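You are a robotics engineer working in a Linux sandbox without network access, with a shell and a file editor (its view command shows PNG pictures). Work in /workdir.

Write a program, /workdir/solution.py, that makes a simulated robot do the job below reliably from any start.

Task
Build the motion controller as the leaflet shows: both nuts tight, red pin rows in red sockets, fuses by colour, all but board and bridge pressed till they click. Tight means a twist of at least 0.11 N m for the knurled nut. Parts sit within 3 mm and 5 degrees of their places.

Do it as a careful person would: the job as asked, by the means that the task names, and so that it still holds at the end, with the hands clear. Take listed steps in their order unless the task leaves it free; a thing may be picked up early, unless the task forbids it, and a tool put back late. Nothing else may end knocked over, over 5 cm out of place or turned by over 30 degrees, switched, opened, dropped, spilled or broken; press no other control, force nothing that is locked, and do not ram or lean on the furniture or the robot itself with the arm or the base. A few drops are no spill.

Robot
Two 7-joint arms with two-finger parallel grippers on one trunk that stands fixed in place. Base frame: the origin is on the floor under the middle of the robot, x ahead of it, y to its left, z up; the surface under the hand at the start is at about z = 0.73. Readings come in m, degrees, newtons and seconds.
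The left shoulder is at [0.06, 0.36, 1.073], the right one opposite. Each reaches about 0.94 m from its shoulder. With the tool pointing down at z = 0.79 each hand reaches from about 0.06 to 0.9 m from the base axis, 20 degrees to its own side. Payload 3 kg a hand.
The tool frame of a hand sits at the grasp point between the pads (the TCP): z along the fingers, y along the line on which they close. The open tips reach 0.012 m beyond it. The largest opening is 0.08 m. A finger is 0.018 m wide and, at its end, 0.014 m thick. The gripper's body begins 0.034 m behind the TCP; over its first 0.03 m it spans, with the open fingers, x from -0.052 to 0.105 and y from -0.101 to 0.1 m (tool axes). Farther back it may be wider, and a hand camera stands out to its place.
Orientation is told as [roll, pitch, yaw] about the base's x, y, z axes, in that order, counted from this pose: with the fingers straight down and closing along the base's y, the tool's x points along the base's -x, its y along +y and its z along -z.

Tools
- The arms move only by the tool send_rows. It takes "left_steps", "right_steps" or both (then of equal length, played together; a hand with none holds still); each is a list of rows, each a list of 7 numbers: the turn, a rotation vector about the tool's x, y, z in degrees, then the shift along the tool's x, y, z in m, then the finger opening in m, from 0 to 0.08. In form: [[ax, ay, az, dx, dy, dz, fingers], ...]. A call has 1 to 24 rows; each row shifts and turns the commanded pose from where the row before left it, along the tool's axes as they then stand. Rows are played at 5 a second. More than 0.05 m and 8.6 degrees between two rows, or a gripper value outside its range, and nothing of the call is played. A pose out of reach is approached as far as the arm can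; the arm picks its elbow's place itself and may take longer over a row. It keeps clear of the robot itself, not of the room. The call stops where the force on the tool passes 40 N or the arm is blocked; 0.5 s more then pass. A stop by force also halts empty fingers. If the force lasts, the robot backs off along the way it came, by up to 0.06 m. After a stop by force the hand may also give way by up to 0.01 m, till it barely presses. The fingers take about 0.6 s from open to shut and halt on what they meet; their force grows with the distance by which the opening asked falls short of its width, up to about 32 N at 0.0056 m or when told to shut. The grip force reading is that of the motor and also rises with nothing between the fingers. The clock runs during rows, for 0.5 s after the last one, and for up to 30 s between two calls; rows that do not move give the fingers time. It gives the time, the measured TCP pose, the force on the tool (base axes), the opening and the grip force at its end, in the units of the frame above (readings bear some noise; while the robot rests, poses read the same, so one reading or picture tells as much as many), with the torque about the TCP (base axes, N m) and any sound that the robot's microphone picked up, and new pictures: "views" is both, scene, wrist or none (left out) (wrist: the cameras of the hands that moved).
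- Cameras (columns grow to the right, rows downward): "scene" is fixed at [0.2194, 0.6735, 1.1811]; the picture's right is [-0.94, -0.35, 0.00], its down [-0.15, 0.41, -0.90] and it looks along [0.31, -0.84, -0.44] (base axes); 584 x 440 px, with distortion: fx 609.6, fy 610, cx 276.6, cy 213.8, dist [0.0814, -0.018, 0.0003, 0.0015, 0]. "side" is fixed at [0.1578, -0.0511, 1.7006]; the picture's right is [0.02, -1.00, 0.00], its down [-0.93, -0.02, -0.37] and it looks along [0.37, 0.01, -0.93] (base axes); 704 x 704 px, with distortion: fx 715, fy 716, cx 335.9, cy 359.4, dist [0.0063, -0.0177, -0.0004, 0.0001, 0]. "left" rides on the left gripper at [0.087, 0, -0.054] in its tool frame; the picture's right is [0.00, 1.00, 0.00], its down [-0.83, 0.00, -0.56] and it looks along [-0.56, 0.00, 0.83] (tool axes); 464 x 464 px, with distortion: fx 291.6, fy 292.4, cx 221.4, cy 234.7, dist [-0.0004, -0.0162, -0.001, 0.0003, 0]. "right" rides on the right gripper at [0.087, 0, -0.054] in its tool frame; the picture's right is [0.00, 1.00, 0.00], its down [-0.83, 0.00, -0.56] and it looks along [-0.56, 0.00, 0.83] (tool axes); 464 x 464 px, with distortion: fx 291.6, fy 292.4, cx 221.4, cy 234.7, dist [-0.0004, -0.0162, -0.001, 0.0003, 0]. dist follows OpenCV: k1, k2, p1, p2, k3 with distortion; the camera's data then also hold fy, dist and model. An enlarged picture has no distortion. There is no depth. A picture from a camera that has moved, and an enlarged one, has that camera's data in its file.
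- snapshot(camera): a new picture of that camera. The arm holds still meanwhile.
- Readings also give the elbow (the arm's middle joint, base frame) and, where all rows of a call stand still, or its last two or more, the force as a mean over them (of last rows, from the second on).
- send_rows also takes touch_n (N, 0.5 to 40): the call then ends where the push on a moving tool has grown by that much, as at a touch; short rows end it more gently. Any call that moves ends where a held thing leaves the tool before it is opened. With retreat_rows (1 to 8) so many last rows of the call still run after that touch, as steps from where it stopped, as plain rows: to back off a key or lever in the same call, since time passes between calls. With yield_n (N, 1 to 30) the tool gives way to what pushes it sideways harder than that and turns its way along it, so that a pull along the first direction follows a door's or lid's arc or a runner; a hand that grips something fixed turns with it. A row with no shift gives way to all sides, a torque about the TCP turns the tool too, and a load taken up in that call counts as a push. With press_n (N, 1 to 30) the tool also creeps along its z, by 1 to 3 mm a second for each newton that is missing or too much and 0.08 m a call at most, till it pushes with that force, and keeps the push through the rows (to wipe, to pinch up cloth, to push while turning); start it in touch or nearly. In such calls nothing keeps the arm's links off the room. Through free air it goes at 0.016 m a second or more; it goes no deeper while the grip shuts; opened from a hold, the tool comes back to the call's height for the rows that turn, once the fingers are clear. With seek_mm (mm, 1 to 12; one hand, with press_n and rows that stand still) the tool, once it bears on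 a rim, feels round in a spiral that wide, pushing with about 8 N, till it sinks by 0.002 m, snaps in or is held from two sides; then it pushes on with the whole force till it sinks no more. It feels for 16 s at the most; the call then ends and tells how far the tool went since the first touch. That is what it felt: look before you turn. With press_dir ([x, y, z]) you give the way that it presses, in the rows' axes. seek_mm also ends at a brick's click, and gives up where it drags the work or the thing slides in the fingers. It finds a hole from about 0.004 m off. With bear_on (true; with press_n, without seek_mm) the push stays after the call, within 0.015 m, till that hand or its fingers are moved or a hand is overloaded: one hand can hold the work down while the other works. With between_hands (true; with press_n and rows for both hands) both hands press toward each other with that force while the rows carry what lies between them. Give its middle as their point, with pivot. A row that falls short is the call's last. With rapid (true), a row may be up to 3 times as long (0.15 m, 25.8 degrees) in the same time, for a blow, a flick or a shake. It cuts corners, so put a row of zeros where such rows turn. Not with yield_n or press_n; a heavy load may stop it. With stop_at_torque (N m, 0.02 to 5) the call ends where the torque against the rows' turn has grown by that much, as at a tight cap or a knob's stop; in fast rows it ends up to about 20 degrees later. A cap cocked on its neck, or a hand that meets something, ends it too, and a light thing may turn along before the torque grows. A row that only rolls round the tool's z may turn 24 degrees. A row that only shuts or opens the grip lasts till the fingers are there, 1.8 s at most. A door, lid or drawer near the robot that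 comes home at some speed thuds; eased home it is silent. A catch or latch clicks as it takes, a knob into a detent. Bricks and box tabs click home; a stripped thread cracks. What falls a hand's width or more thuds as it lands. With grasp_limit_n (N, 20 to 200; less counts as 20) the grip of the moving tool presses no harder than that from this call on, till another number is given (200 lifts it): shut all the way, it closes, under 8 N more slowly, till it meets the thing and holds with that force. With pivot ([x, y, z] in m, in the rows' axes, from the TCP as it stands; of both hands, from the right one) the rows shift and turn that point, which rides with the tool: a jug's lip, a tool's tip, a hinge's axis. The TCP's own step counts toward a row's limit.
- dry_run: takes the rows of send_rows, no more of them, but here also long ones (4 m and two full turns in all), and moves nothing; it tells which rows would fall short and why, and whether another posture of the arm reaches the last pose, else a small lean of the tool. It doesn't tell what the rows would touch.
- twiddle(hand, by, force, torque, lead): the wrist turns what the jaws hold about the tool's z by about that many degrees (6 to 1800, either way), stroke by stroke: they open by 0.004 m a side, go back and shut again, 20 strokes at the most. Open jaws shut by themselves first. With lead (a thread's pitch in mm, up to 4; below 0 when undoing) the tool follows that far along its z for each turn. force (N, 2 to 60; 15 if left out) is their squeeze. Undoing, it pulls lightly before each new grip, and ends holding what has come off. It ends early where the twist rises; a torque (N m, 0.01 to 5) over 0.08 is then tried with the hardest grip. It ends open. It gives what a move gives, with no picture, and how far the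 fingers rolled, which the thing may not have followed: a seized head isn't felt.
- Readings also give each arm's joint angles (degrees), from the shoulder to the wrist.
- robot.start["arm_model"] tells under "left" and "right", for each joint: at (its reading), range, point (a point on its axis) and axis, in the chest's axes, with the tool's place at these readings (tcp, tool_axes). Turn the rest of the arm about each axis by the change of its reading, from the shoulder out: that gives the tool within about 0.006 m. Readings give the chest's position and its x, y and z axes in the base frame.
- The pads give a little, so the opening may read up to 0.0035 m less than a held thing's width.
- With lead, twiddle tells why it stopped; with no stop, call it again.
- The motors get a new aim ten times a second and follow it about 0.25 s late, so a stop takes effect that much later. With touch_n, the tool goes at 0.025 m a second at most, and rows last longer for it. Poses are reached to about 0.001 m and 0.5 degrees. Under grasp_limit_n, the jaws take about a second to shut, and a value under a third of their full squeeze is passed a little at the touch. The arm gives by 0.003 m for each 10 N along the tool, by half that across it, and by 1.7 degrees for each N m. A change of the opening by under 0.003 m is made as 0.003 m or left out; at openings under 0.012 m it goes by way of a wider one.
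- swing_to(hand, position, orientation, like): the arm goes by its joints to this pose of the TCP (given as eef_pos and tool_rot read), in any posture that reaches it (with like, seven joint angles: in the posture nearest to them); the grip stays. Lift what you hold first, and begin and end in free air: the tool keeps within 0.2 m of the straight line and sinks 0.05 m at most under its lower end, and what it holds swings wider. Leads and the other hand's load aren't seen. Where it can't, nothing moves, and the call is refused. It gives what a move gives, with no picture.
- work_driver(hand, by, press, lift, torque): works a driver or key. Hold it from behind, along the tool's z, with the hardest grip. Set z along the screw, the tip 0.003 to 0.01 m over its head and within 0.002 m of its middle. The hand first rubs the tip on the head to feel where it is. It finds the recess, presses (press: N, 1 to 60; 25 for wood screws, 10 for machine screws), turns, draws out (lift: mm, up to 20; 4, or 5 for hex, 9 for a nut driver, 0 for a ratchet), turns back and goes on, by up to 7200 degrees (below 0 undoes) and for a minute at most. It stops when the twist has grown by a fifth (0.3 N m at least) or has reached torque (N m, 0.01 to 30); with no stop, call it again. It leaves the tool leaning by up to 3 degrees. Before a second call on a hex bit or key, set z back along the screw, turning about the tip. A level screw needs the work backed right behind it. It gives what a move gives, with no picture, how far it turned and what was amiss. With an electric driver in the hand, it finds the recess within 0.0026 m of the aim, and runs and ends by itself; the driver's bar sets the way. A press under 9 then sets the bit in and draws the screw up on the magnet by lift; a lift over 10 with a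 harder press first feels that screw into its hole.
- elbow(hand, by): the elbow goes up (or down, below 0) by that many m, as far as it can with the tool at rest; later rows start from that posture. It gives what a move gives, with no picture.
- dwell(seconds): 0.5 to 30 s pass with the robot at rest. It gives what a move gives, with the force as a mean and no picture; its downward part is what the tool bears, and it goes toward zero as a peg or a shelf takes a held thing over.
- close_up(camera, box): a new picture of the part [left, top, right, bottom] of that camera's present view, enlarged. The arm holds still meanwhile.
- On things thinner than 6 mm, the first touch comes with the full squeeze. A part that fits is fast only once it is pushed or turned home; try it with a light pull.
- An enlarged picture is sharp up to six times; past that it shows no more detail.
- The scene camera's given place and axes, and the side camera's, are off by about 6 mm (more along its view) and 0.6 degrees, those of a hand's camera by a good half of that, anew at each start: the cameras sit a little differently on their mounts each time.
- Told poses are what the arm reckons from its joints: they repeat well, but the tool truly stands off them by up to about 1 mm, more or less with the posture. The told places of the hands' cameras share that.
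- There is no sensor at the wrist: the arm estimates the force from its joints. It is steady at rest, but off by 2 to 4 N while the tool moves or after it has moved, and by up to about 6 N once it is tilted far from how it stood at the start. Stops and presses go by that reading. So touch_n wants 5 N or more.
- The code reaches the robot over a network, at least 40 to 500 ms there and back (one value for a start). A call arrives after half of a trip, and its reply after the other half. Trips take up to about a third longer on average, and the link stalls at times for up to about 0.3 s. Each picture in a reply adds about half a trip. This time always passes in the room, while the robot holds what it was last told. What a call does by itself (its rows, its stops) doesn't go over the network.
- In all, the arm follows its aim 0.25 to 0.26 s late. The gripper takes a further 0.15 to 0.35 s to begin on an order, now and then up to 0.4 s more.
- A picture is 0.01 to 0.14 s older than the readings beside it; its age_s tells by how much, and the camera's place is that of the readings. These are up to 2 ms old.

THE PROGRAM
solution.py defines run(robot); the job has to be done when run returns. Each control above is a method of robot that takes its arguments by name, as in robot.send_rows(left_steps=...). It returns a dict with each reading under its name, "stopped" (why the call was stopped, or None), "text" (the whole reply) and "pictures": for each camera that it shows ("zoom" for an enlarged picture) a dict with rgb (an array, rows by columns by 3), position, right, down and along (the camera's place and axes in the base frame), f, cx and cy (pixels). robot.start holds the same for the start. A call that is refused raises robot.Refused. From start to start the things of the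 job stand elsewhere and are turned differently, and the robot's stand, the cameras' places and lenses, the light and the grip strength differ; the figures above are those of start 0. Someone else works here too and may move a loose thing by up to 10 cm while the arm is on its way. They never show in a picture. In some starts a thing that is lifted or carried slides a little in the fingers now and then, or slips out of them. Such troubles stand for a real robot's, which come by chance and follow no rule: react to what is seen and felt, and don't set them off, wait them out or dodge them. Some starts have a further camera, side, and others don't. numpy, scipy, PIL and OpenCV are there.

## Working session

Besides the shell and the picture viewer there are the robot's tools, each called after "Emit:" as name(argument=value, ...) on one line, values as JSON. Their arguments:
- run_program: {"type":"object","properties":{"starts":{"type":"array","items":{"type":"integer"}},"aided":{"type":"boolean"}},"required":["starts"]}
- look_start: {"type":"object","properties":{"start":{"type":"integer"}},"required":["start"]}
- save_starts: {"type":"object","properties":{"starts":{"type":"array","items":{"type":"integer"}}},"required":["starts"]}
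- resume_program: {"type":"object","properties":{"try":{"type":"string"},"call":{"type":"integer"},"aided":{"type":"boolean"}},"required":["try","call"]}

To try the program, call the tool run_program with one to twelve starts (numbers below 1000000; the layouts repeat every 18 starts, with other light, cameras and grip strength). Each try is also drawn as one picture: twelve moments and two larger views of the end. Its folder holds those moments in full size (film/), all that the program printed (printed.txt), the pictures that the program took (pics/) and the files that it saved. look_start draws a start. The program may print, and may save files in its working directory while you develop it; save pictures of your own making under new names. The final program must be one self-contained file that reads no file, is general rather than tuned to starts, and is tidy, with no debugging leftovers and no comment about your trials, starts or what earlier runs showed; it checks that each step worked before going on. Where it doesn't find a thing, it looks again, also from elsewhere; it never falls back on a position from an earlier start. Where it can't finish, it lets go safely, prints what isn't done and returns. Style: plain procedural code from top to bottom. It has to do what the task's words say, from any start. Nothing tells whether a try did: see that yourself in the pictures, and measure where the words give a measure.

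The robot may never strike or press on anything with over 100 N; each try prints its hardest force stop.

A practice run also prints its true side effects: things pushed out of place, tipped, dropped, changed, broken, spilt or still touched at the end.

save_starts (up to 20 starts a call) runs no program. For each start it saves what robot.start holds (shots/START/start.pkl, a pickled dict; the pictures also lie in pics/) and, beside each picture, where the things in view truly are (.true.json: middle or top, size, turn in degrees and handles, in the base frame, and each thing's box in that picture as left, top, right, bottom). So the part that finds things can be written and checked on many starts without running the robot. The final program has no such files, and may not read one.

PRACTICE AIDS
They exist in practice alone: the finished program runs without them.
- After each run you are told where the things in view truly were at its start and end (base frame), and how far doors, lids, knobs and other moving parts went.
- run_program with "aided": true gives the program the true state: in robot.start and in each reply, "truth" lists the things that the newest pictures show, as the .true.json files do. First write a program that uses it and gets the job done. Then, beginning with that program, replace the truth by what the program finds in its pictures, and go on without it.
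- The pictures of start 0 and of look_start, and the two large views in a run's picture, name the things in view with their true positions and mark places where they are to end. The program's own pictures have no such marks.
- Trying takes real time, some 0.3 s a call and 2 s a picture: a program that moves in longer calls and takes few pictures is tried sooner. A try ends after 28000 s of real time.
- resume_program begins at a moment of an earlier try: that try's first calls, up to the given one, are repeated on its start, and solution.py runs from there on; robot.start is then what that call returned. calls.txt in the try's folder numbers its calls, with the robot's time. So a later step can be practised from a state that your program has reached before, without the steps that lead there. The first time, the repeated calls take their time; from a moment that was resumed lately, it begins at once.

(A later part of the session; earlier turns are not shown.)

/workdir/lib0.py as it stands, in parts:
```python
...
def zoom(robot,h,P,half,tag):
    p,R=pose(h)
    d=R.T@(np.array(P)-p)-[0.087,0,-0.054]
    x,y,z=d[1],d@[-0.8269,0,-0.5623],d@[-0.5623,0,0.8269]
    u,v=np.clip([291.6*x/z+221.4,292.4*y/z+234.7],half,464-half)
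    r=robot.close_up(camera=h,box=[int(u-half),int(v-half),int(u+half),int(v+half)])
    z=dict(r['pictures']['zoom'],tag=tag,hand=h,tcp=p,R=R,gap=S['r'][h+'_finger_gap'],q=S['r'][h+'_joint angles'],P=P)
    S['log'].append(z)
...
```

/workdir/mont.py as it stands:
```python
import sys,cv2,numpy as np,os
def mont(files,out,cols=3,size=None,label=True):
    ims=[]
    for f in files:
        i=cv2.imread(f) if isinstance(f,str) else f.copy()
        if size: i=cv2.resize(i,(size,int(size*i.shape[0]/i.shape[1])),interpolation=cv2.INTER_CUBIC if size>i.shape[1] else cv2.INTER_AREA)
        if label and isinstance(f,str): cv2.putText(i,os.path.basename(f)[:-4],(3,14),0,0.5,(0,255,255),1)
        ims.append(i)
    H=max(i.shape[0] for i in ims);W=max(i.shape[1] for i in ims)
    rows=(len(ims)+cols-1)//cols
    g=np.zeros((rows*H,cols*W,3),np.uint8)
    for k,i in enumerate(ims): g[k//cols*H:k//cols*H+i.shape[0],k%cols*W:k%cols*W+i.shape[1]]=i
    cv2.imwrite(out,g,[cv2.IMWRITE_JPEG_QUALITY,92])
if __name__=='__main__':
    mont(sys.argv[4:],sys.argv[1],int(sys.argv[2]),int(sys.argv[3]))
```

View /workdir/v/a.jpg

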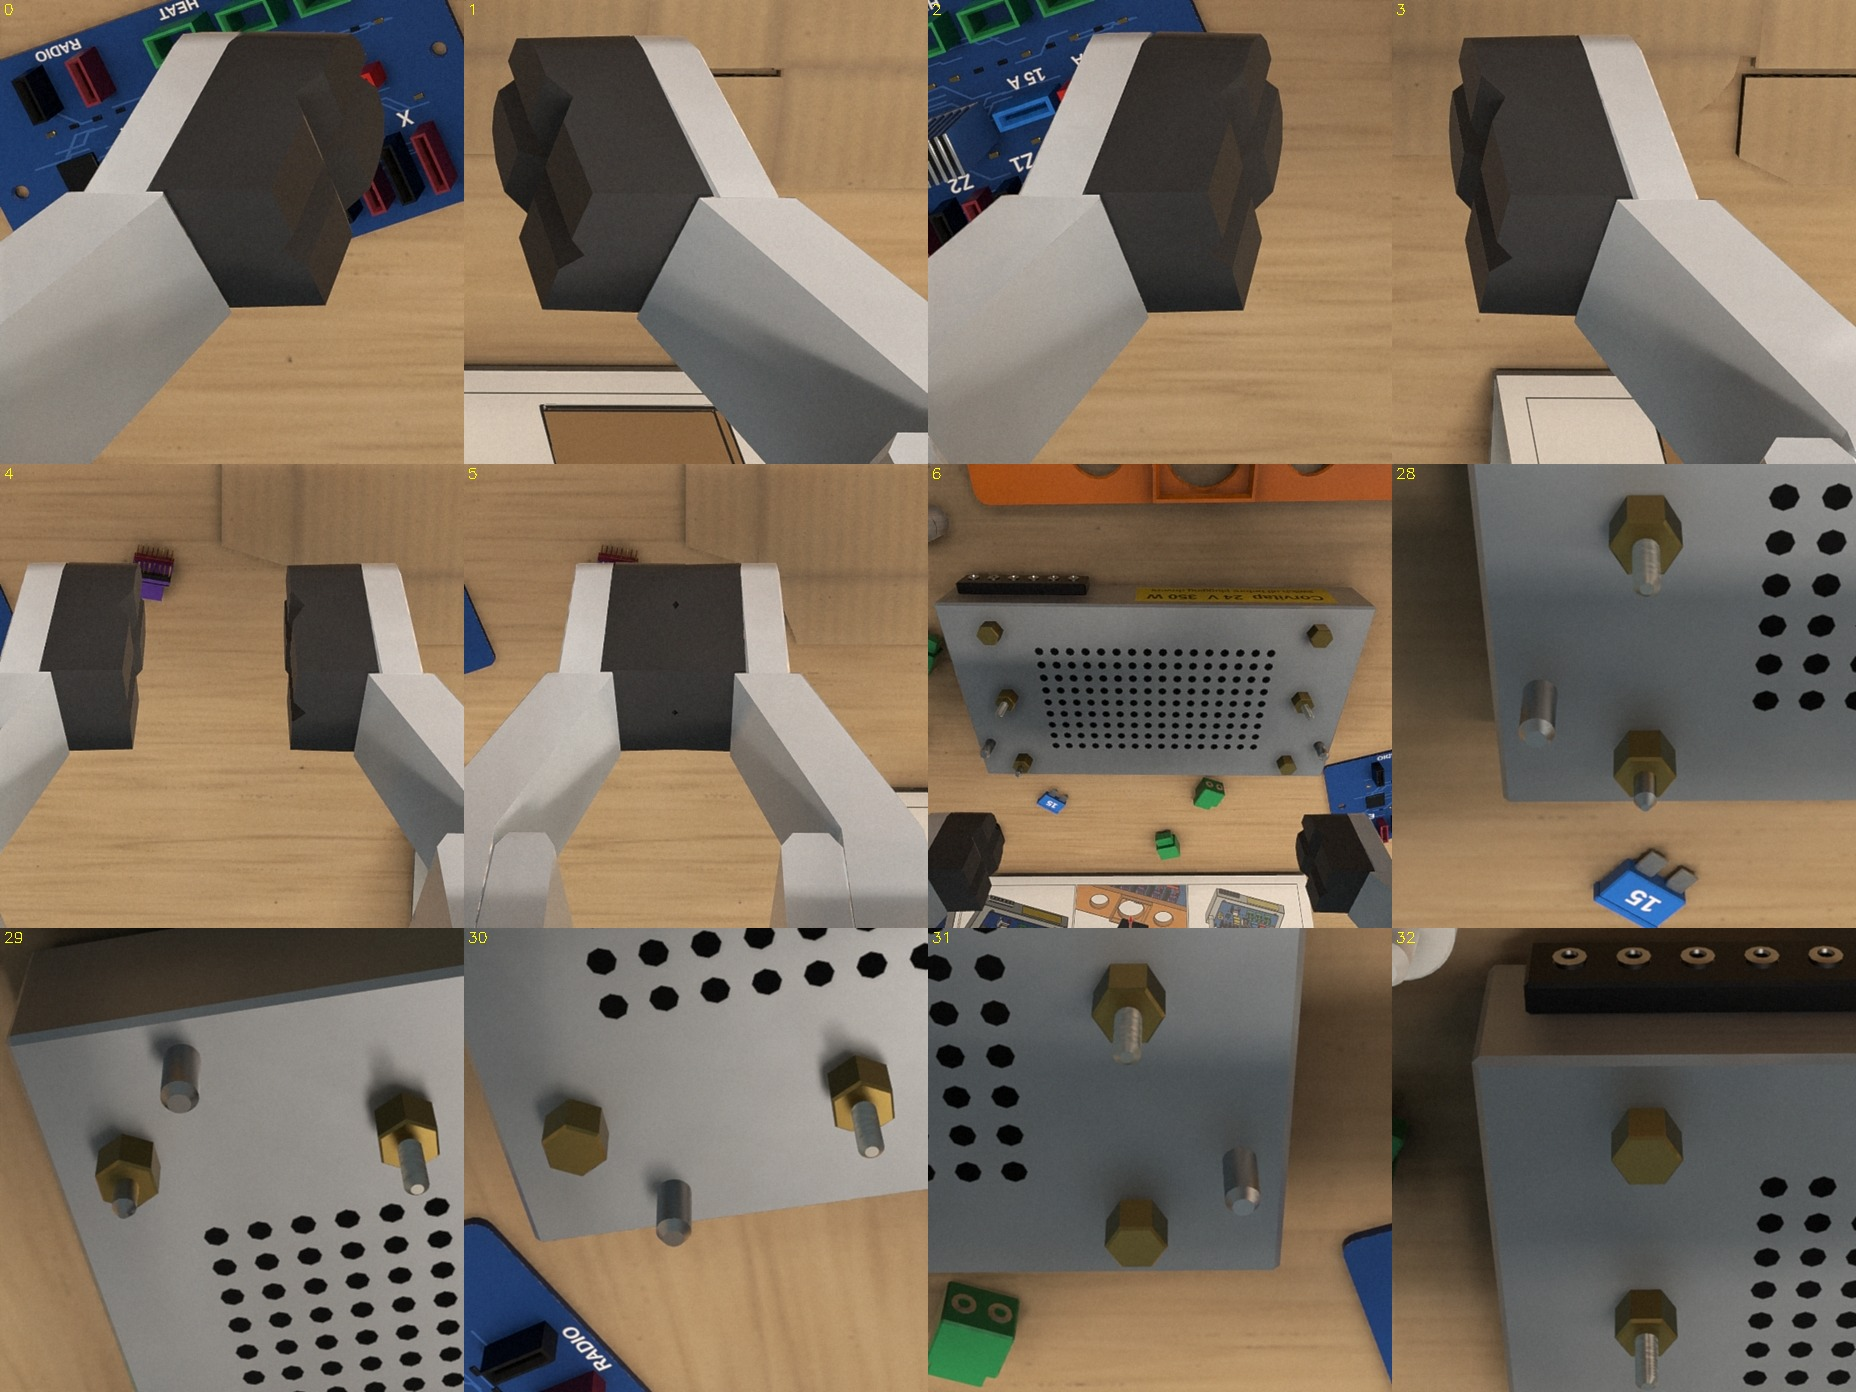

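View /workdir/v/b.jpg

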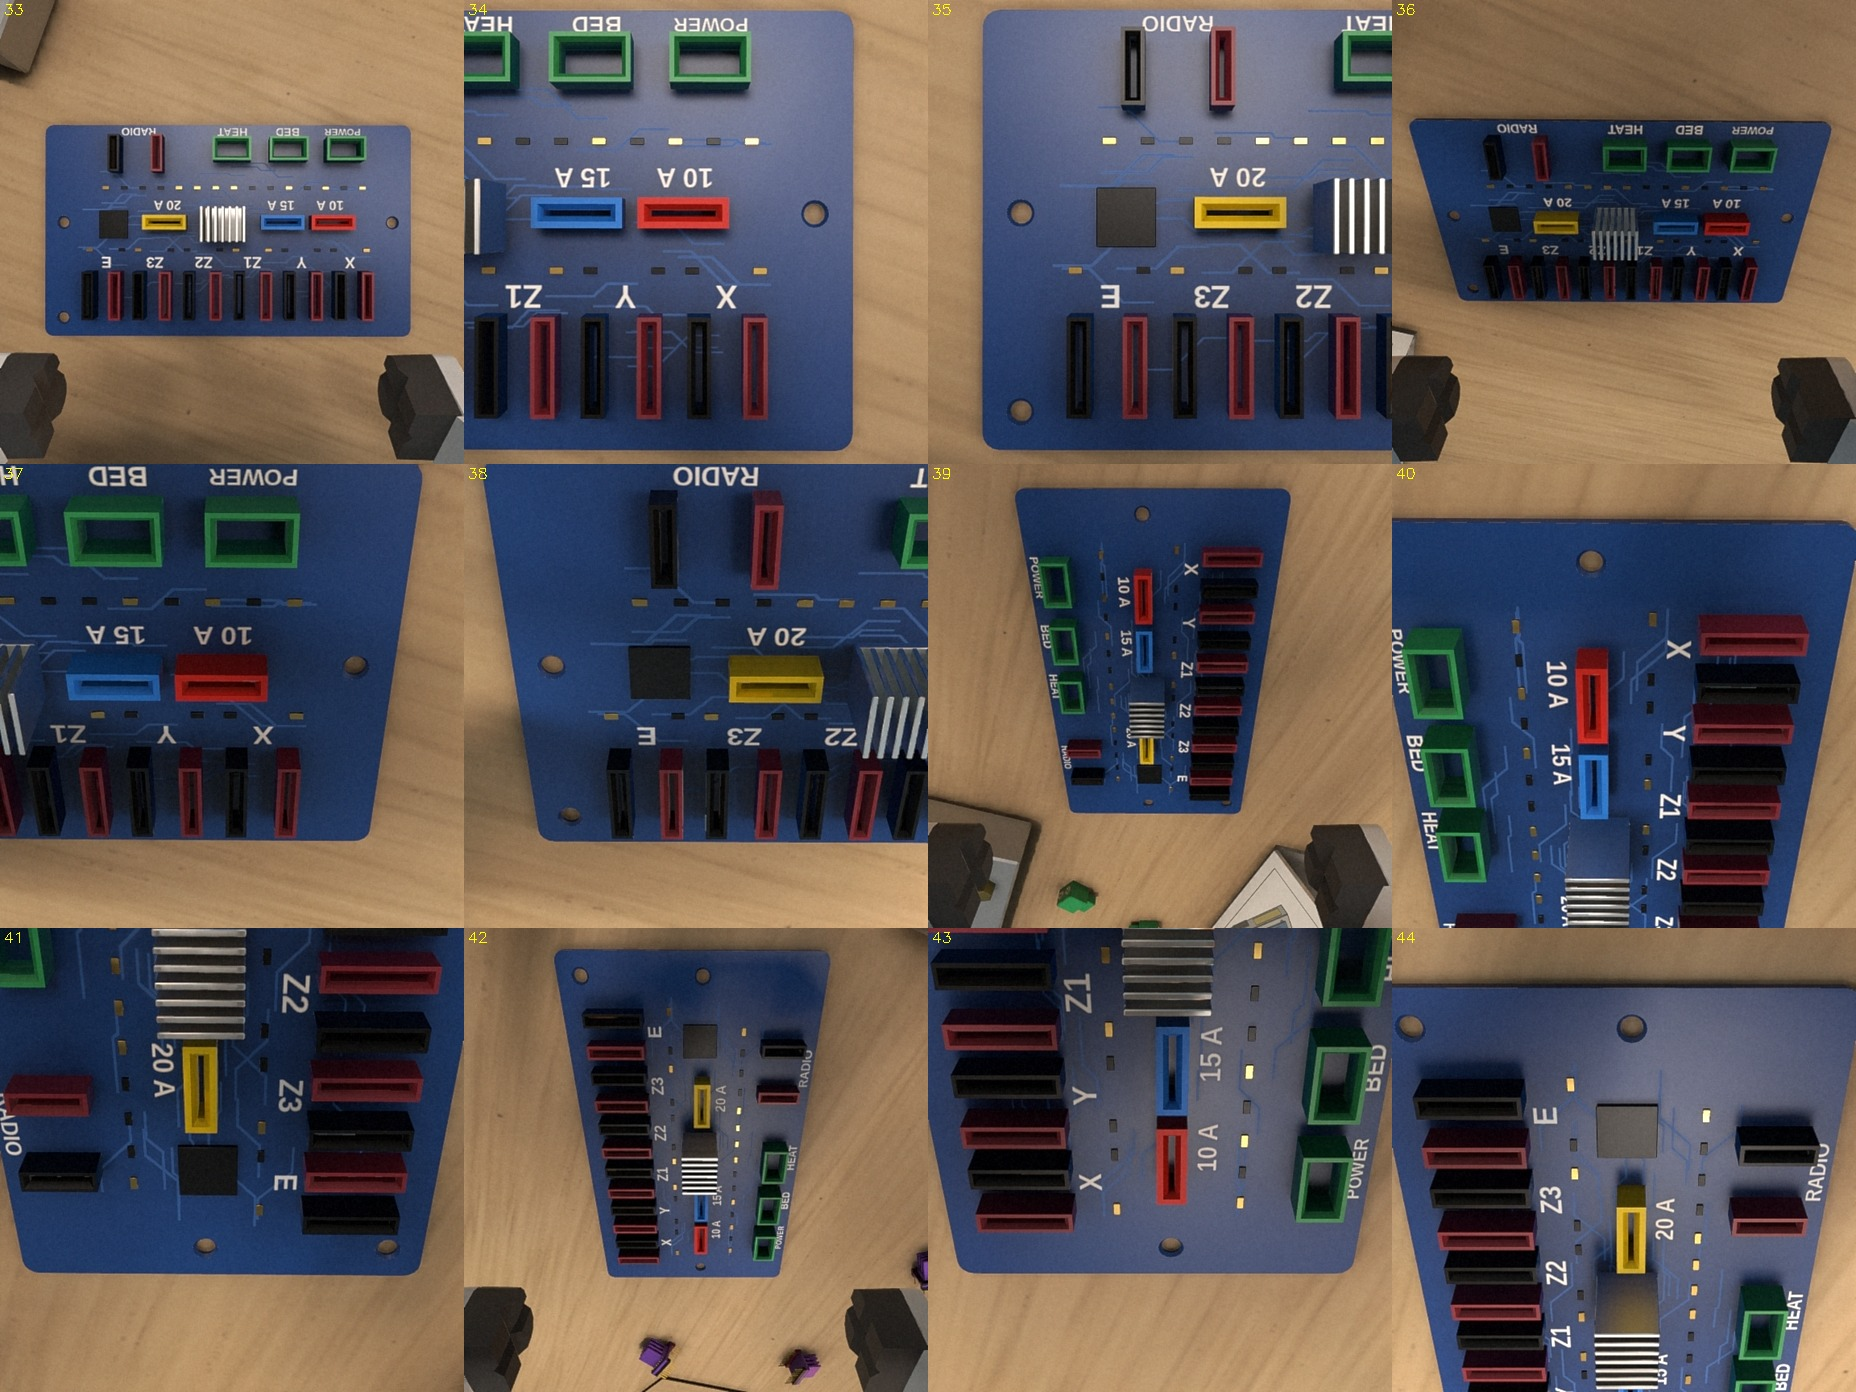

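```bash
cd /workdir; cat > cal0.py <<'EOF'
import pickle,cv2,numpy as np
from scipy.spatial.transform import Rotation as Rot
from scipy.optimize import least_squares
from scipy.spatial import cKDTree
np.set_printoptions(precision=3,suppress=True,linewidth=160)
def se3(v):
    T=np.eye(4); T[:3,:3]=Rot.from_rotvec(v[3:]).as_matrix(); T[:3,3]=v[:3]; return T
def camT(z):
    R=np.c_[z['right'],z['down'],z['along']]; u,_,v=np.linalg.svd(R)
    T=np.eye(4);T[:3,:3]=u@v;T[:3,3]=z['position'];return T
def proj(z,C,P):
    d=(P-C[:3,3])@C[:3,:3]
    return d[...,:2]/d[...,2:]*z['f']+[z['cx'],z['cy']]
def back(z,C,uv,h):
    d=np.c_[(uv-[z['cx'],z['cy']])/z['f'],np.ones(len(uv))]@C[:3,:3].T
    return C[:3,3]+d*((h-C[2,3])/d[:,2:])
def dots(z):
    g=cv2.GaussianBlur(z['rgb'].astype(np.float32).mean(2),(0,0),0.7)
    k=int(z['f']/0.2*0.008)|1
    bg=cv2.morphologyEx(g,cv2.MORPH_CLOSE,np.ones((k,k)))
    d=1-g/(bg+1)
    n,l,st,c=cv2.connectedComponentsWithStats((d>0.4).astype(np.uint8))
    out=[]
    for i in range(1,n):
        x,y,w,h,a=st[i]
        if a<6 or max(w,h)>k or a<0.55*w*h or min(x,y)<3 or max(x+w,y+h)>460: continue
        p=np.clip(d[y-2:y+h+2,x-2:x+w+2]-0.15,0,None); yy,xx=np.mgrid[y-2:y+h+2,x-2:x+w+2]
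        out.append([(p*xx).sum()/p.sum(),(p*yy).sum()/p.sum()])
    return np.array(out)
def grid(z):
    uv=dots(z); P=back(z,camT(z),uv,0.76)[:,:2]
    t=cKDTree(P); d,_=t.query(P,3); ok=(np.abs(d[:,1:]-0.0082)<0.0012).all(1)
    uv,P=uv[ok],P[ok]; ok=np.linalg.norm(P-np.median(P,0),axis=1)<0.085; uv,P=uv[ok],P[ok]
    c=P.mean(0); _,_,V=np.linalg.svd(P-c); ax=V[0]*-np.sign(V[0][1]); Q=(P-c)@np.c_[ax,[-ax[1],ax[0]]]
    pit=np.median(d[:,1][d[:,1]>0.007])
    ij=np.round((Q-Q.min(0))/np.ptp(Q,axis=0)*[15,8])-[7.5,4]
    return uv,ij
if __name__=='__main__':
    L=pickle.load(open('data0.pkl','rb'))
    V=[]
    for z in L:
        if z['tag']=='psu':
            uv,ij=grid(z)
            ok,r,t=cv2.solvePnP(np.c_[ij*0.008,0*ij[:,0]],uv,np.array([[z['f'],0,z['cx']],[0,z['f'],z['cy']],[0,0,1]]),None,flags=cv2.SOLVEPNP_IPPE)
            e=proj(z,np.linalg.inv(se3(np.r_[t.ravel(),r.ravel()])),np.c_[ij*0.008,0*ij[:,0]])-uv
            print(z['hand'],len(uv),e.std(0),z['q'])
            if len(uv)==144: V.append((z,uv,ij))
    def res(x,per=False):
        o=[]
        for z,uv,ij in V:
            C=camT(z)@se3(x[:6] if z['hand']=='left' else x[6:12])
            T=se3(np.r_[x[12:15],0,0,x[15]])
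            P=np.c_[ij*x[16:18],0*ij[:,0]]@T[:3,:3].T+T[:3,3]
            o.append(proj(z,C,P)-uv)
        return o if per else np.concatenate(o).ravel()
    x=least_squares(res,np.r_[np.zeros(12),0.503,-0.131,0.76,-np.pi/2,0.008,0.008],x_scale=0.001).x
    print(x[:3]*1e3,np.degrees(x[3:6]),x[6:9]*1e3,np.degrees(x[9:12]),x[12:15]*1e3,np.degrees(x[15]),x[16:]*1e3)
    for (z,_,_),e in zip(V,res(x,True)): print(z['hand'],e.mean(0)*220/z['f'],e.std(0))
    np.save('he0.npy',x)
EOF
python3 cal0.py
```

```text
left 145 [9.506 6.516] [45.1, 28.5, 5.7, 107.1, -3.6, 44.8, 53.0]
left 144 [0.08  0.048] [32.6, 56.9, 12.1, 54.9, 11.9, 94.9, 39.9]
left 144 [0.03  0.029] [39.3, 46.3, 14.2, 74.1, -13.2, 81.0, -4.8]
left 144 [0.03  0.031] [39.7, 44.5, 15.6, 77.8, -20.3, 78.2, -19.8]
left 144 [0.036 0.037] [22.3, 31.9, 25.1, 105.2, -18.0, 46.4, -53.8]
left 144 [0.033 0.03 ] [30.2, 17.1, 16.9, 127.6, -9.4, 26.3, 4.0]
left 144 [0.033 0.029] [28.7, 32.2, 20.7, 102.1, -17.9, 52.5, -31.7]
left 144 [0.034 0.031] [35.1, 32.9, 12.3, 85.8, 8.0, 75.8, 43.6]
right 146 [9.234 6.736] [14.1, 4.9, 14.9, 144.2, -2.0, 31.0, 30.8]
right 144 [0.122 0.075] [9.3, 28.8, 13.4, 102.5, 6.2, 81.0, 20.1]
right 144 [0.03  0.043] [11.5, 15.9, 21.1, 125.5, -24.5, 56.1, -30.5]
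right 144 [0.029 0.034] [11.8, 18.0, 19.6, 121.7, -17.7, 60.7, -17.3]
right 144 [0.026 0.025] [-0.2, 7.8, 23.3, 140.8, -6.4, 32.1, -61.8]
right 144 [0.035 0.028] [2.4, -6.2, 26.3, 158.8, 10.1, 17.0, -10.2]
right 144 [0.03 0.03] [1.6, 9.6, 23.3, 137.3, -15.4, 35.4, -72.9]
right 144 [0.033 0.03 ] [7.9, 7.8, 17.6, 122.4, 6.6, 68.6, 22.2]
[ 3.579 -3.058 -3.736] [-0.681  0.033  0.568] [ 4.001 -0.399 -7.102] [-0.04  -0.978  0.871] [ 506.763 -131.704  762.551] -90.84947922193464 [8.071 8.075]
left [-0.022  0.6  ] [0.12  0.086]
left [-0.096  0.116] [0.107 0.165]
left [-0.009 -0.325] [0.114 0.17 ]
left [-0.45  -0.073] [0.191 0.385]
left [0.335 0.318] [0.228 0.422]
left [ 0.312 -0.554] [0.207 0.324]
left [-0.067 -0.061] [0.192 0.075]
right [-0.472 -0.048] [0.158 0.145]
right [0.178 0.018] [0.133 0.165]
right [-0.226 -0.402] [0.116 0.091]
right [0.236 0.121] [0.266 0.085]
right [-0.382  0.14 ] [0.36  0.105]
right [0.433 0.206] [0.258 0.073]
right [ 0.241 -0.029] [0.084 0.117]
```

```bash
cd /workdir; cat > cal1.py <<'EOF'
from cal0 import *
L=pickle.load(open('data0.pkl','rb'))
st=pickle.load(open('shots/0/start.pkl','rb'))
V=[]
def pnp(z):
    uv,ij=grid(z)
    if len(uv)!=144: return None
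    K=np.array([[z['f'],0,z['cx']],[0,z['f'],z['cy']],[0,0,1]])
    P=np.c_[ij*0.008,0*ij[:,0]]
    ok,r,t=cv2.solvePnP(P,uv,K,None,flags=cv2.SOLVEPNP_IPPE)
    r,t=cv2.solvePnPRefineLM(P,uv,K,None,r,t)
    return se3(np.r_[t.ravel(),r.ravel()])
for z in L:
    if z['tag']=='psu':
        T=pnp(z)
        if T is not None:
            V.append((z,T)); W=camT(z)@T
            print(z['hand'],W[:3,3]*1000,Rot.from_matrix(W[:3,:3]).as_euler('xyz',degrees=True))
def log(T): return np.r_[T[:3,3]*1000,Rot.from_matrix(T[:3,:3]).as_rotvec(degrees=True)]
for h in ('left','right'):
    def res(x):
        T=se3(np.r_[x[6:9],0,0,x[9]])
        return np.array([log(np.linalg.inv(T)@camT(z)@se3(x[:6])@M)/[.4,.4,.4,.1,.1,.1] for z,M in V if z['hand']==h]).ravel()
    s=least_squares(res,np.r_[np.zeros(6),0.503,-0.131,0.76,-np.pi/2],x_scale=0.001);x=s.x
    sd=np.sqrt(np.diag(np.linalg.inv(s.jac.T@s.jac)))
    print(h,x[:3]*1e3,np.degrees(x[3:6]),x[6:9]*1e3,np.degrees(x[9]),'sd',sd[:3]*1e3,np.degrees(sd[3:6]))
    print(res(x).reshape(-1,6)*[.4,.4,.4,.1,.1,.1])
for z,_ in V:
    T=np.eye(4);T[:3,:3]=z['R'];T[:3,3]=z['tcp']; X=np.linalg.inv(T)@camT(z)
    print(X[:3,3]*1000,X[:3,0],X[:3,2],z['f'],z['cx'],z['cy'])
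EOF
python3 cal1.py
```

```text
left [ 506.293 -135.324  760.52 ] [  0.082  -0.139 -90.312]
left [ 504.032 -134.13   760.536] [ -0.01   -0.135 -90.328]
left [ 503.34  -133.468  760.699] [  0.007  -0.118 -90.309]
left [ 503.095 -132.19   760.848] [  0.03   -0.149 -90.259]
left [ 504.271 -135.061  761.075] [  0.079  -0.058 -90.299]
left [ 502.747 -133.548  761.144] [  0.092  -0.174 -90.28 ]
left [ 506.881 -135.309  760.299] [  0.065  -0.145 -90.377]
right [ 507.067 -130.889  757.875] [  0.06    0.082 -89.883]
right [ 507.309 -130.25   757.794] [ -0.085  -0.159 -89.687]
right [ 507.574 -129.969  757.941] [ -0.062  -0.05  -89.844]
right [ 507.162 -128.59   758.251] [  0.059  -0.148 -89.846]
right [ 509.854 -128.922  758.522] [  0.009  -0.209 -89.837]
right [ 506.466 -129.185  758.348] [  0.03   -0.147 -89.871]
right [ 508.065 -130.695  758.308] [ -0.004  -0.06  -89.848]
left [ 2.333 -0.014 -1.147] [ 0.109  0.13  -0.273] [ 505.924 -132.315  761.591] -90.01583262223453 sd [0.39  0.364 0.713] [0.038 0.067 0.146]
[[ 0.115 -0.098  0.055 -0.028 -0.01  -0.022]
 [-0.22   0.224 -0.07  -0.014 -0.01  -0.015]
 [-0.034  0.093  0.106  0.046  0.001  0.004]
 [-0.098  0.168 -0.024  0.022 -0.032  0.057]
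 [-0.009 -0.154 -0.05  -0.066 -0.037  0.003]
 [ 0.287 -0.34   0.332  0.071 -0.064  0.038]
 [-0.041  0.107 -0.349 -0.046 -0.087 -0.064]]
right [ 0.096  0.086 -4.764] [-0.082 -0.089  0.274] [ 507.413 -130.95   762.611] -90.1102289657994 sd [0.377 0.354 0.65 ] [0.038 0.067 0.147]
[[ 0.222  0.065  0.034  0.143 -0.005 -0.047]
 [ 0.122  0.005 -0.097 -0.052 -0.082  0.135]
 [-0.178 -0.002  0.055 -0.003  0.011 -0.021]
 [-0.027 -0.015 -0.18  -0.02  -0.065 -0.013]
 [-0.268 -0.019 -0.358  0.017 -0.057  0.015]
 [ 0.002 -0.028  0.092 -0.05  -0.089 -0.044]
 [ 0.127 -0.005  0.452  0.079 -0.08  -0.025]]
[ 86.862  -0.12  -53.38 ] [-0.001  1.     0.001] [-0.563 -0.002  0.827] 394.3 231.2 232.3
[ 86.374  -0.243 -53.59 ] [0.    1.    0.001] [-0.564 -0.001  0.826] 394.3 229.9 232.3
[ 86.433  -0.421 -53.771] [0. 1. 0.] [-0.565 -0.     0.825] 394.3 232.6 232.3
[ 86.426  -0.197 -53.804] [ 0.002  1.    -0.   ] [-0.563  0.002  0.827] 394.4 234.0 235.1
[ 86.68   -0.566 -53.463] [-0.002  1.     0.001] [-0.563 -0.002  0.826] 394.3 232.6 233.7
[ 85.688  -0.935 -53.575] [0.002 1.    0.   ] [-0.565  0.001  0.825] 394.3 232.6 232.3
[ 86.521  -0.155 -53.334] [-0.003  1.     0.   ] [-0.563 -0.002  0.826] 394.3 231.2 232.3
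[ 86.107   1.    -54.339] [-0.002  1.     0.001] [-0.564 -0.002  0.826] 394.3 231.2 232.3
[ 85.745  -1.003 -54.466] [0.002 1.    0.001] [-0.56  -0.     0.828] 394.3 232.6 230.9
[ 85.951  -0.073 -54.472] [-0.002  1.     0.002] [-0.562 -0.003  0.827] 394.3 232.6 230.9
[ 85.885  -0.739 -53.949] [-0.     1.     0.001] [-0.561 -0.001  0.828] 394.3 232.6 232.3
[ 85.193   0.448 -53.71 ] [0.    1.    0.001] [-0.561 -0.001  0.828] 394.3 232.6 232.3
[ 86.24   -1.204 -54.353] [-0.002  1.     0.   ] [-0.561 -0.001  0.828] 394.3 234.0 232.3
[ 85.968   0.805 -54.68 ] [0.001 1.    0.002] [-0.563 -0.001  0.827] 394.3 234.0 230.9
```

```bash
cd /workdir; cat > cal2.py <<'EOF'
from cal0 import *
L=pickle.load(open('data0.pkl','rb'))
st=pickle.load(open('shots/0/start.pkl','rb'))
R0=np.diag([-1.,1,-1])
def down(yaw,pitch=0): return Rot.from_euler('xyz',[0,pitch,yaw],degrees=True).as_matrix()@R0
def log(T): return np.r_[T[:3,3]*1000,Rot.from_matrix(T[:3,:3]).as_rotvec(degrees=True)]
def fk(h,q):
    m=st['arm_model'][h]; T=np.eye(4)
    for a,p,d in zip(m['axis'],m['point'],np.radians(np.array(q)-m['at'])):
        E=np.eye(4);E[:3,:3]=Rot.from_rotvec(np.array(a)/np.linalg.norm(a)*d).as_matrix();E[:3,3]=p-E[:3,:3]@p;T=T@E
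    M=np.eye(4);M[:3,:3]=np.array(m['tool_axes']).T;M[:3,3]=m['tcp']
    T=T@M;T[2,3]+=1.073;return T
X=np.eye(4);X[:3,:3]=np.c_[[0,1,0],[-0.8269,0,-0.5623],[-0.5623,0,0.8269]];X[:3,3]=[0.0865,0,-0.054]
Z=[z for z in L if z['tag']=='psu'];k=0
for h in ('left','right'):
    for yaw,pitch,d in ((0,0,0.22),(0,34,0.24),(-60,20,0.22),(60,20,0.22),(90,0,0.22),(30,-10,0.25),(-90,5,0.22),(0,20,0.3)):
        if h=='left' and yaw>0: yaw=-yaw-20
        if h=='right' and yaw<0: yaw=-yaw+20
        R=down(yaw,pitch);T=np.eye(4);T[:3,:3]=R;T[:3,3]=np.array([0.503,-0.131,0.76])-R@np.array([-0.5623,0,0.8269])*d-R@np.array([0.087,0,-0.054])
        z=Z[k];k+=1
        E=np.eye(4);E[:3,:3]=z['R'];E[:3,3]=z['tcp']
        f=lambda A: np.round(np.r_[(A[:3,3]-T[:3,3])*1000,Rot.from_matrix(A[:3,:3]@R.T).as_rotvec(degrees=True)],2)
        print(h[0],'eef',f(E),'cam',f(camT(z)@np.linalg.inv(X)),'fk',f(fk(h,z['q'])))
EOF
python3 cal2.py
```

```text
l eef [-0.19 -0.9   0.28  0.1   0.3   0.3 ] cam [-0.87 -1.36 -0.16 -0.09  0.29  0.21] fk [ 0.06 -0.74  0.55  0.07  0.28  0.31]
l eef [ 0.78 -0.3   0.83 -0.08  0.1   0.16] cam [ 0.17 -0.6   0.53 -0.18  0.07  0.13] fk [-0.01 -0.81  1.17 -0.11  0.08  0.03]
l eef [-0.53 -0.68  0.64 -0.14  0.24 -0.2 ] cam [-0.69 -0.95  0.35 -0.28  0.24 -0.14] fk [-0.95 -0.57  0.64 -0.11  0.31 -0.2 ]
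l eef [ 0.09 -0.08  1.04  0.08  0.11 -0.07] cam [-0.29 -0.36  0.98 -0.08  0.1  -0.06] fk [ 0.22  0.43  0.78  0.09  0.13 -0.08]
l eef [-0.25 -0.99  1.08 -0.29 -0.21 -0.3 ] cam [-0.26 -1.1   0.93 -0.33 -0.23 -0.17] fk [-0.55 -1.85  1.91 -0.29 -0.28 -0.33]
l eef [ 0.16 -0.53  0.5  -0.06  0.08 -0.02] cam [-0.43 -0.99  0.06 -0.14  0.05 -0.11] fk [ 0.61 -0.18  0.87 -0.02  0.04 -0.05]
l eef [ 0.2   0.18  0.47 -0.1   0.1  -0.09] cam [-0.61 -0.78  0.22 -0.27  0.1  -0.  ] fk [-0.18 -0.32  0.26 -0.11  0.12 -0.06]
l eef [-0.81 -0.3   0.59 -0.19 -0.1   0.37] cam [-0.98 -0.77  0.03 -0.26 -0.16  0.19] fk [-1.34 -0.25  0.67 -0.14 -0.11  0.25]
r eef [-0.39 -0.7   0.08  0.3   0.    0.  ] cam [ 0.33  0.03  0.31  0.13 -0.02 -0.06] fk [-0.57 -1.05 -0.03  0.24  0.04 -0.13]
r eef [-0.12 -1.1   0.33  0.    0.    0.  ] cam [ 0.53 -0.37  0.45 -0.14 -0.09 -0.06] fk [-0.04 -0.06  0.5   0.03 -0.08  0.09]
r eef [-0.01 -0.52  0.14  0.1  -0.02 -0.1 ] cam [ 1.01 -0.02  0.16 -0.05 -0.03  0.02] fk [ 0.59 -0.65  0.68  0.16 -0.12 -0.21]
r eef [ 0.07 -0.22  0.04 -0.08  0.26 -0.07] cam [ 0.7   0.16  0.26 -0.19  0.13 -0.11] fk [-0.08 -0.28  0.55 -0.13  0.21  0.08]
r eef [-0.2   0.91 -0.02 -0.3  -0.2   0.1 ] cam [ 0.62  1.43 -0.21 -0.39 -0.25  0.08] fk [-0.58  1.22 -0.4  -0.26 -0.21  0.14]
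r eef [-0.24  0.54 -0.3  -0.    0.   -0.3 ] cam [ 0.69  1.52 -0.48 -0.1   0.03 -0.31] fk [ 0.03  0.47 -0.13  0.05  0.03 -0.39]
r eef [-0.19  0.58  0.07 -0.16  0.15  0.18] cam [ 1.    1.24  0.28 -0.23  0.1   0.1 ] fk [-0.01  0.92  0.35 -0.14  0.11  0.22]
r eef [-0.31  1.   -0.01 -0.09  0.2   0.03] cam [ 0.45  1.78  0.47 -0.18  0.18  0.13] fk [-0.33  0.97  0.17 -0.08  0.16  0.14]
```

```bash
cd /workdir; cat > ortho0.py <<'EOF'
from cal0 import *
from mont import mont
def projd(z,P):
    C=camT(z); d=(P-C[:3,3])@C[:3,:3]; zz=np.maximum(d[...,2],1e-3); x=d[...,0]/zz;y=d[...,1]/zz
    k1,k2,p1,p2,k3=z.get('dist',np.zeros(5)); r=x*x+y*y; s=1+k1*r+k2*r*r
    u=z['f']*(x*s+2*p1*x*y+p2*(r+2*x*x))+z['cx'];v=z.get('fy',z['f'])*(y*s+p1*(r+2*y*y)+2*p2*x*y)+z['cy']
    u[r>2]=-1
    return u,v
ims=[]
for s in range(18):
    d=pickle.load(open(f'shots/{s}/start.pkl','rb'))
    X,Y=np.meshgrid(np.arange(1.3,0.1,-0.0025),np.arange(0.55,-0.85,-0.0025),indexing='ij')
    z=d['pictures']['side'];u,v=projd(z,np.dstack([X,Y,0*X+0.73]))
    o=cv2.remap(z['rgb'],u.astype('f4'),v.astype('f4'),cv2.INTER_LINEAR)[...,::-1].copy()
    for y in (0.4,0.2,0,-0.2,-0.4,-0.6,-0.8):
        for x in (0.2,0.4,0.6,0.8,1.0,1.2): cv2.circle(o,(int((0.55-y)/0.0025),int((1.3-x)/0.0025)),2,(0,255,255) if y else (0,0,255),-1)
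    cv2.putText(o,str(s),(3,24),0,0.9,(0,255,255),2); ims.append(o)
mont([ims[i] for i in (0,1,4,5,6,7,9,10,11,12,13,17)],'v/a.jpg',4,500)
EOF
python3 ortho0.py
```

```text
(no output)
```

View /workdir/v/a.jpg

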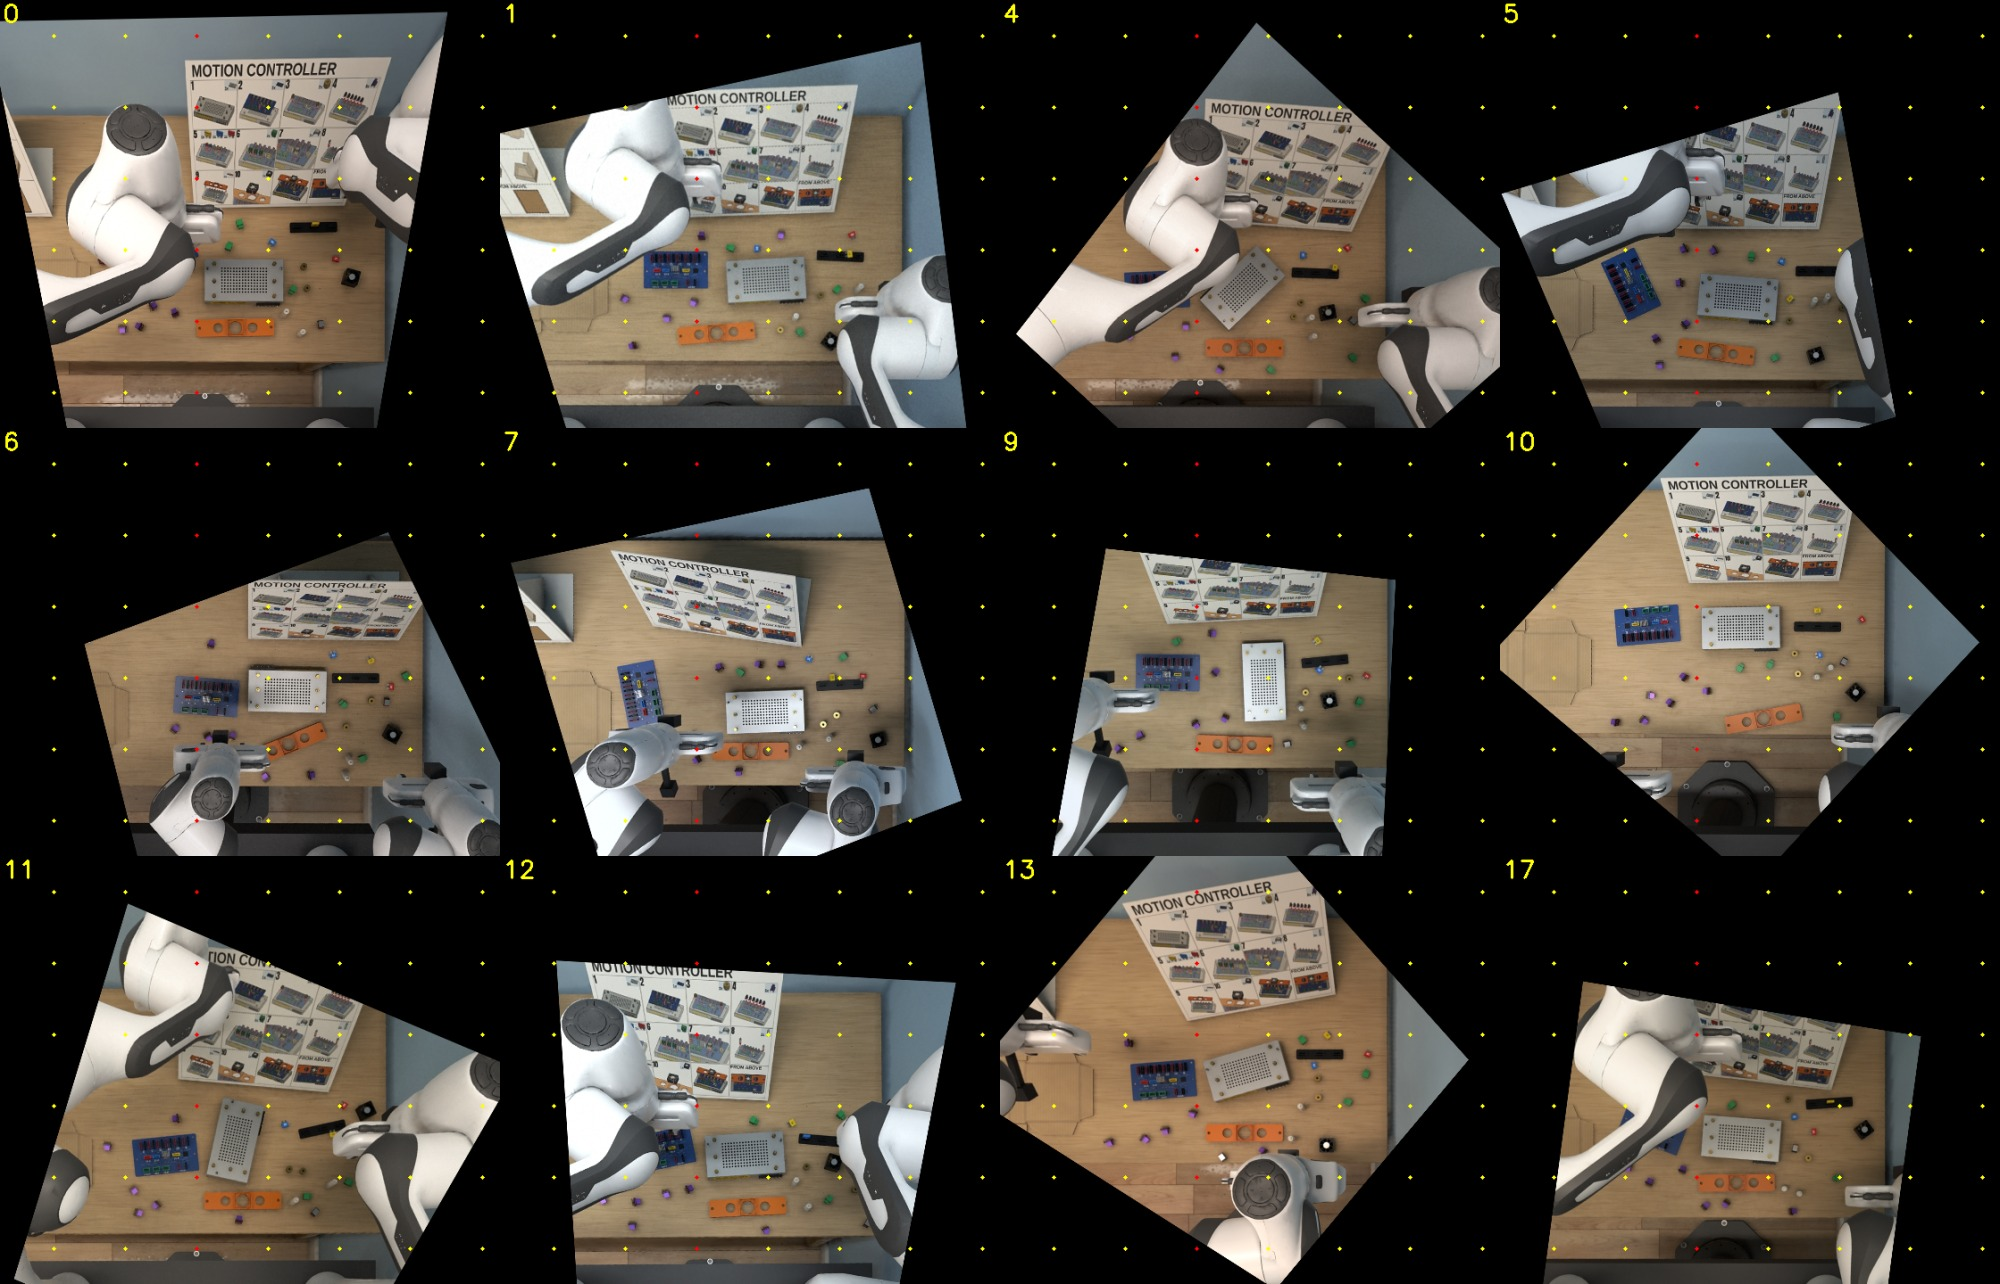

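```bash
cd /workdir; cat > room0.py <<'EOF'
from cal0 import *
from mont import mont
def ray(z,uv):
    K=np.array([[z['f'],0,z['cx']],[0,z.get('fy',z['f']),z['cy']],[0,0,1]])
    p=cv2.undistortPoints(np.array([[uv]],float),K,z.get('dist',np.zeros(5)))[0,0]
    C=camT(z);return C[:3,3],C[:3,:3]@np.r_[p,1]
def hit(z,uv,h):
    o,d=ray(z,uv);return o+d*(h-o[2])/d[2]
def tri(obs):
    A=np.zeros((3,3));b=np.zeros(3)
    for z,uv in obs:
        o,d=ray(z,uv);d=d/np.linalg.norm(d);M=np.eye(3)-np.outer(d,d);A+=M;b+=M@o
    return np.linalg.solve(A,b)
if __name__=='__main__':
    p=pickle.load(open('shots/0/start.pkl','rb'))['pictures']
    print('skirting',hit(p['side'],(553,570),0),hit(p['side'],(565,640),0),'top',hit(p['side'],(572,600),0.08))
    print('table corner',hit(p['side'],(696,548),0.73))
    print('leaflet top left',tri([(p['side'],(300,51)),(p['scene'],(10,54))]),'top right',tri([(p['side'],(627,52)),(p['scene'],(163,14))]))
    print('leaflet foot',hit(p['side'],(304,257),0.73),hit(p['side'],(578,256),0.73),hit(p['scene'],(241,160),0.73))
    p=pickle.load(open('shots/1/start.pkl','rb'))['pictures']
    print('1: corner',hit(p['side'],(1364-704,97),0.73),hit(p['side'],(1330-704,335),0.73),hit(p['side'],(1352-704,235),0.73))
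    L=pickle.load(open('data0.pkl','rb'))
    def ims(idx):
        o=[]
        for i in idx:
            a=(255*(L[i]['rgb'][...,::-1]/255.)**0.7).astype('u1').copy(); cv2.putText(a,str(i),(3,14),0,0.5,(0,255,255),1); o.append(a)
        return o
    mont(ims([45,46,47,48,49,50,59,60,61,62,63,64]),'v/a.jpg',4)
    mont(ims([53,56,57,65,66,69,71,72,73,74,77,78]),'v/b.jpg',4)
EOF
python3 room0.py
```

```text
skirting [ 0.328 -0.545  0.   ] [ 0.179 -0.558  0.   ] top [ 0.259 -0.557  0.08 ]
table corner [ 0.287 -0.525  0.73 ]
leaflet top left [0.851 0.008 1.008] top right [ 0.856 -0.404  1.008]
leaflet foot [0.715 0.01  0.73 ] [ 0.725 -0.415  0.73 ] [ 0.699 -0.402  0.73 ]
1: corner [ 0.975 -0.573  0.73 ] [ 0.539 -0.574  0.73 ] [ 0.718 -0.586  0.73 ]
```

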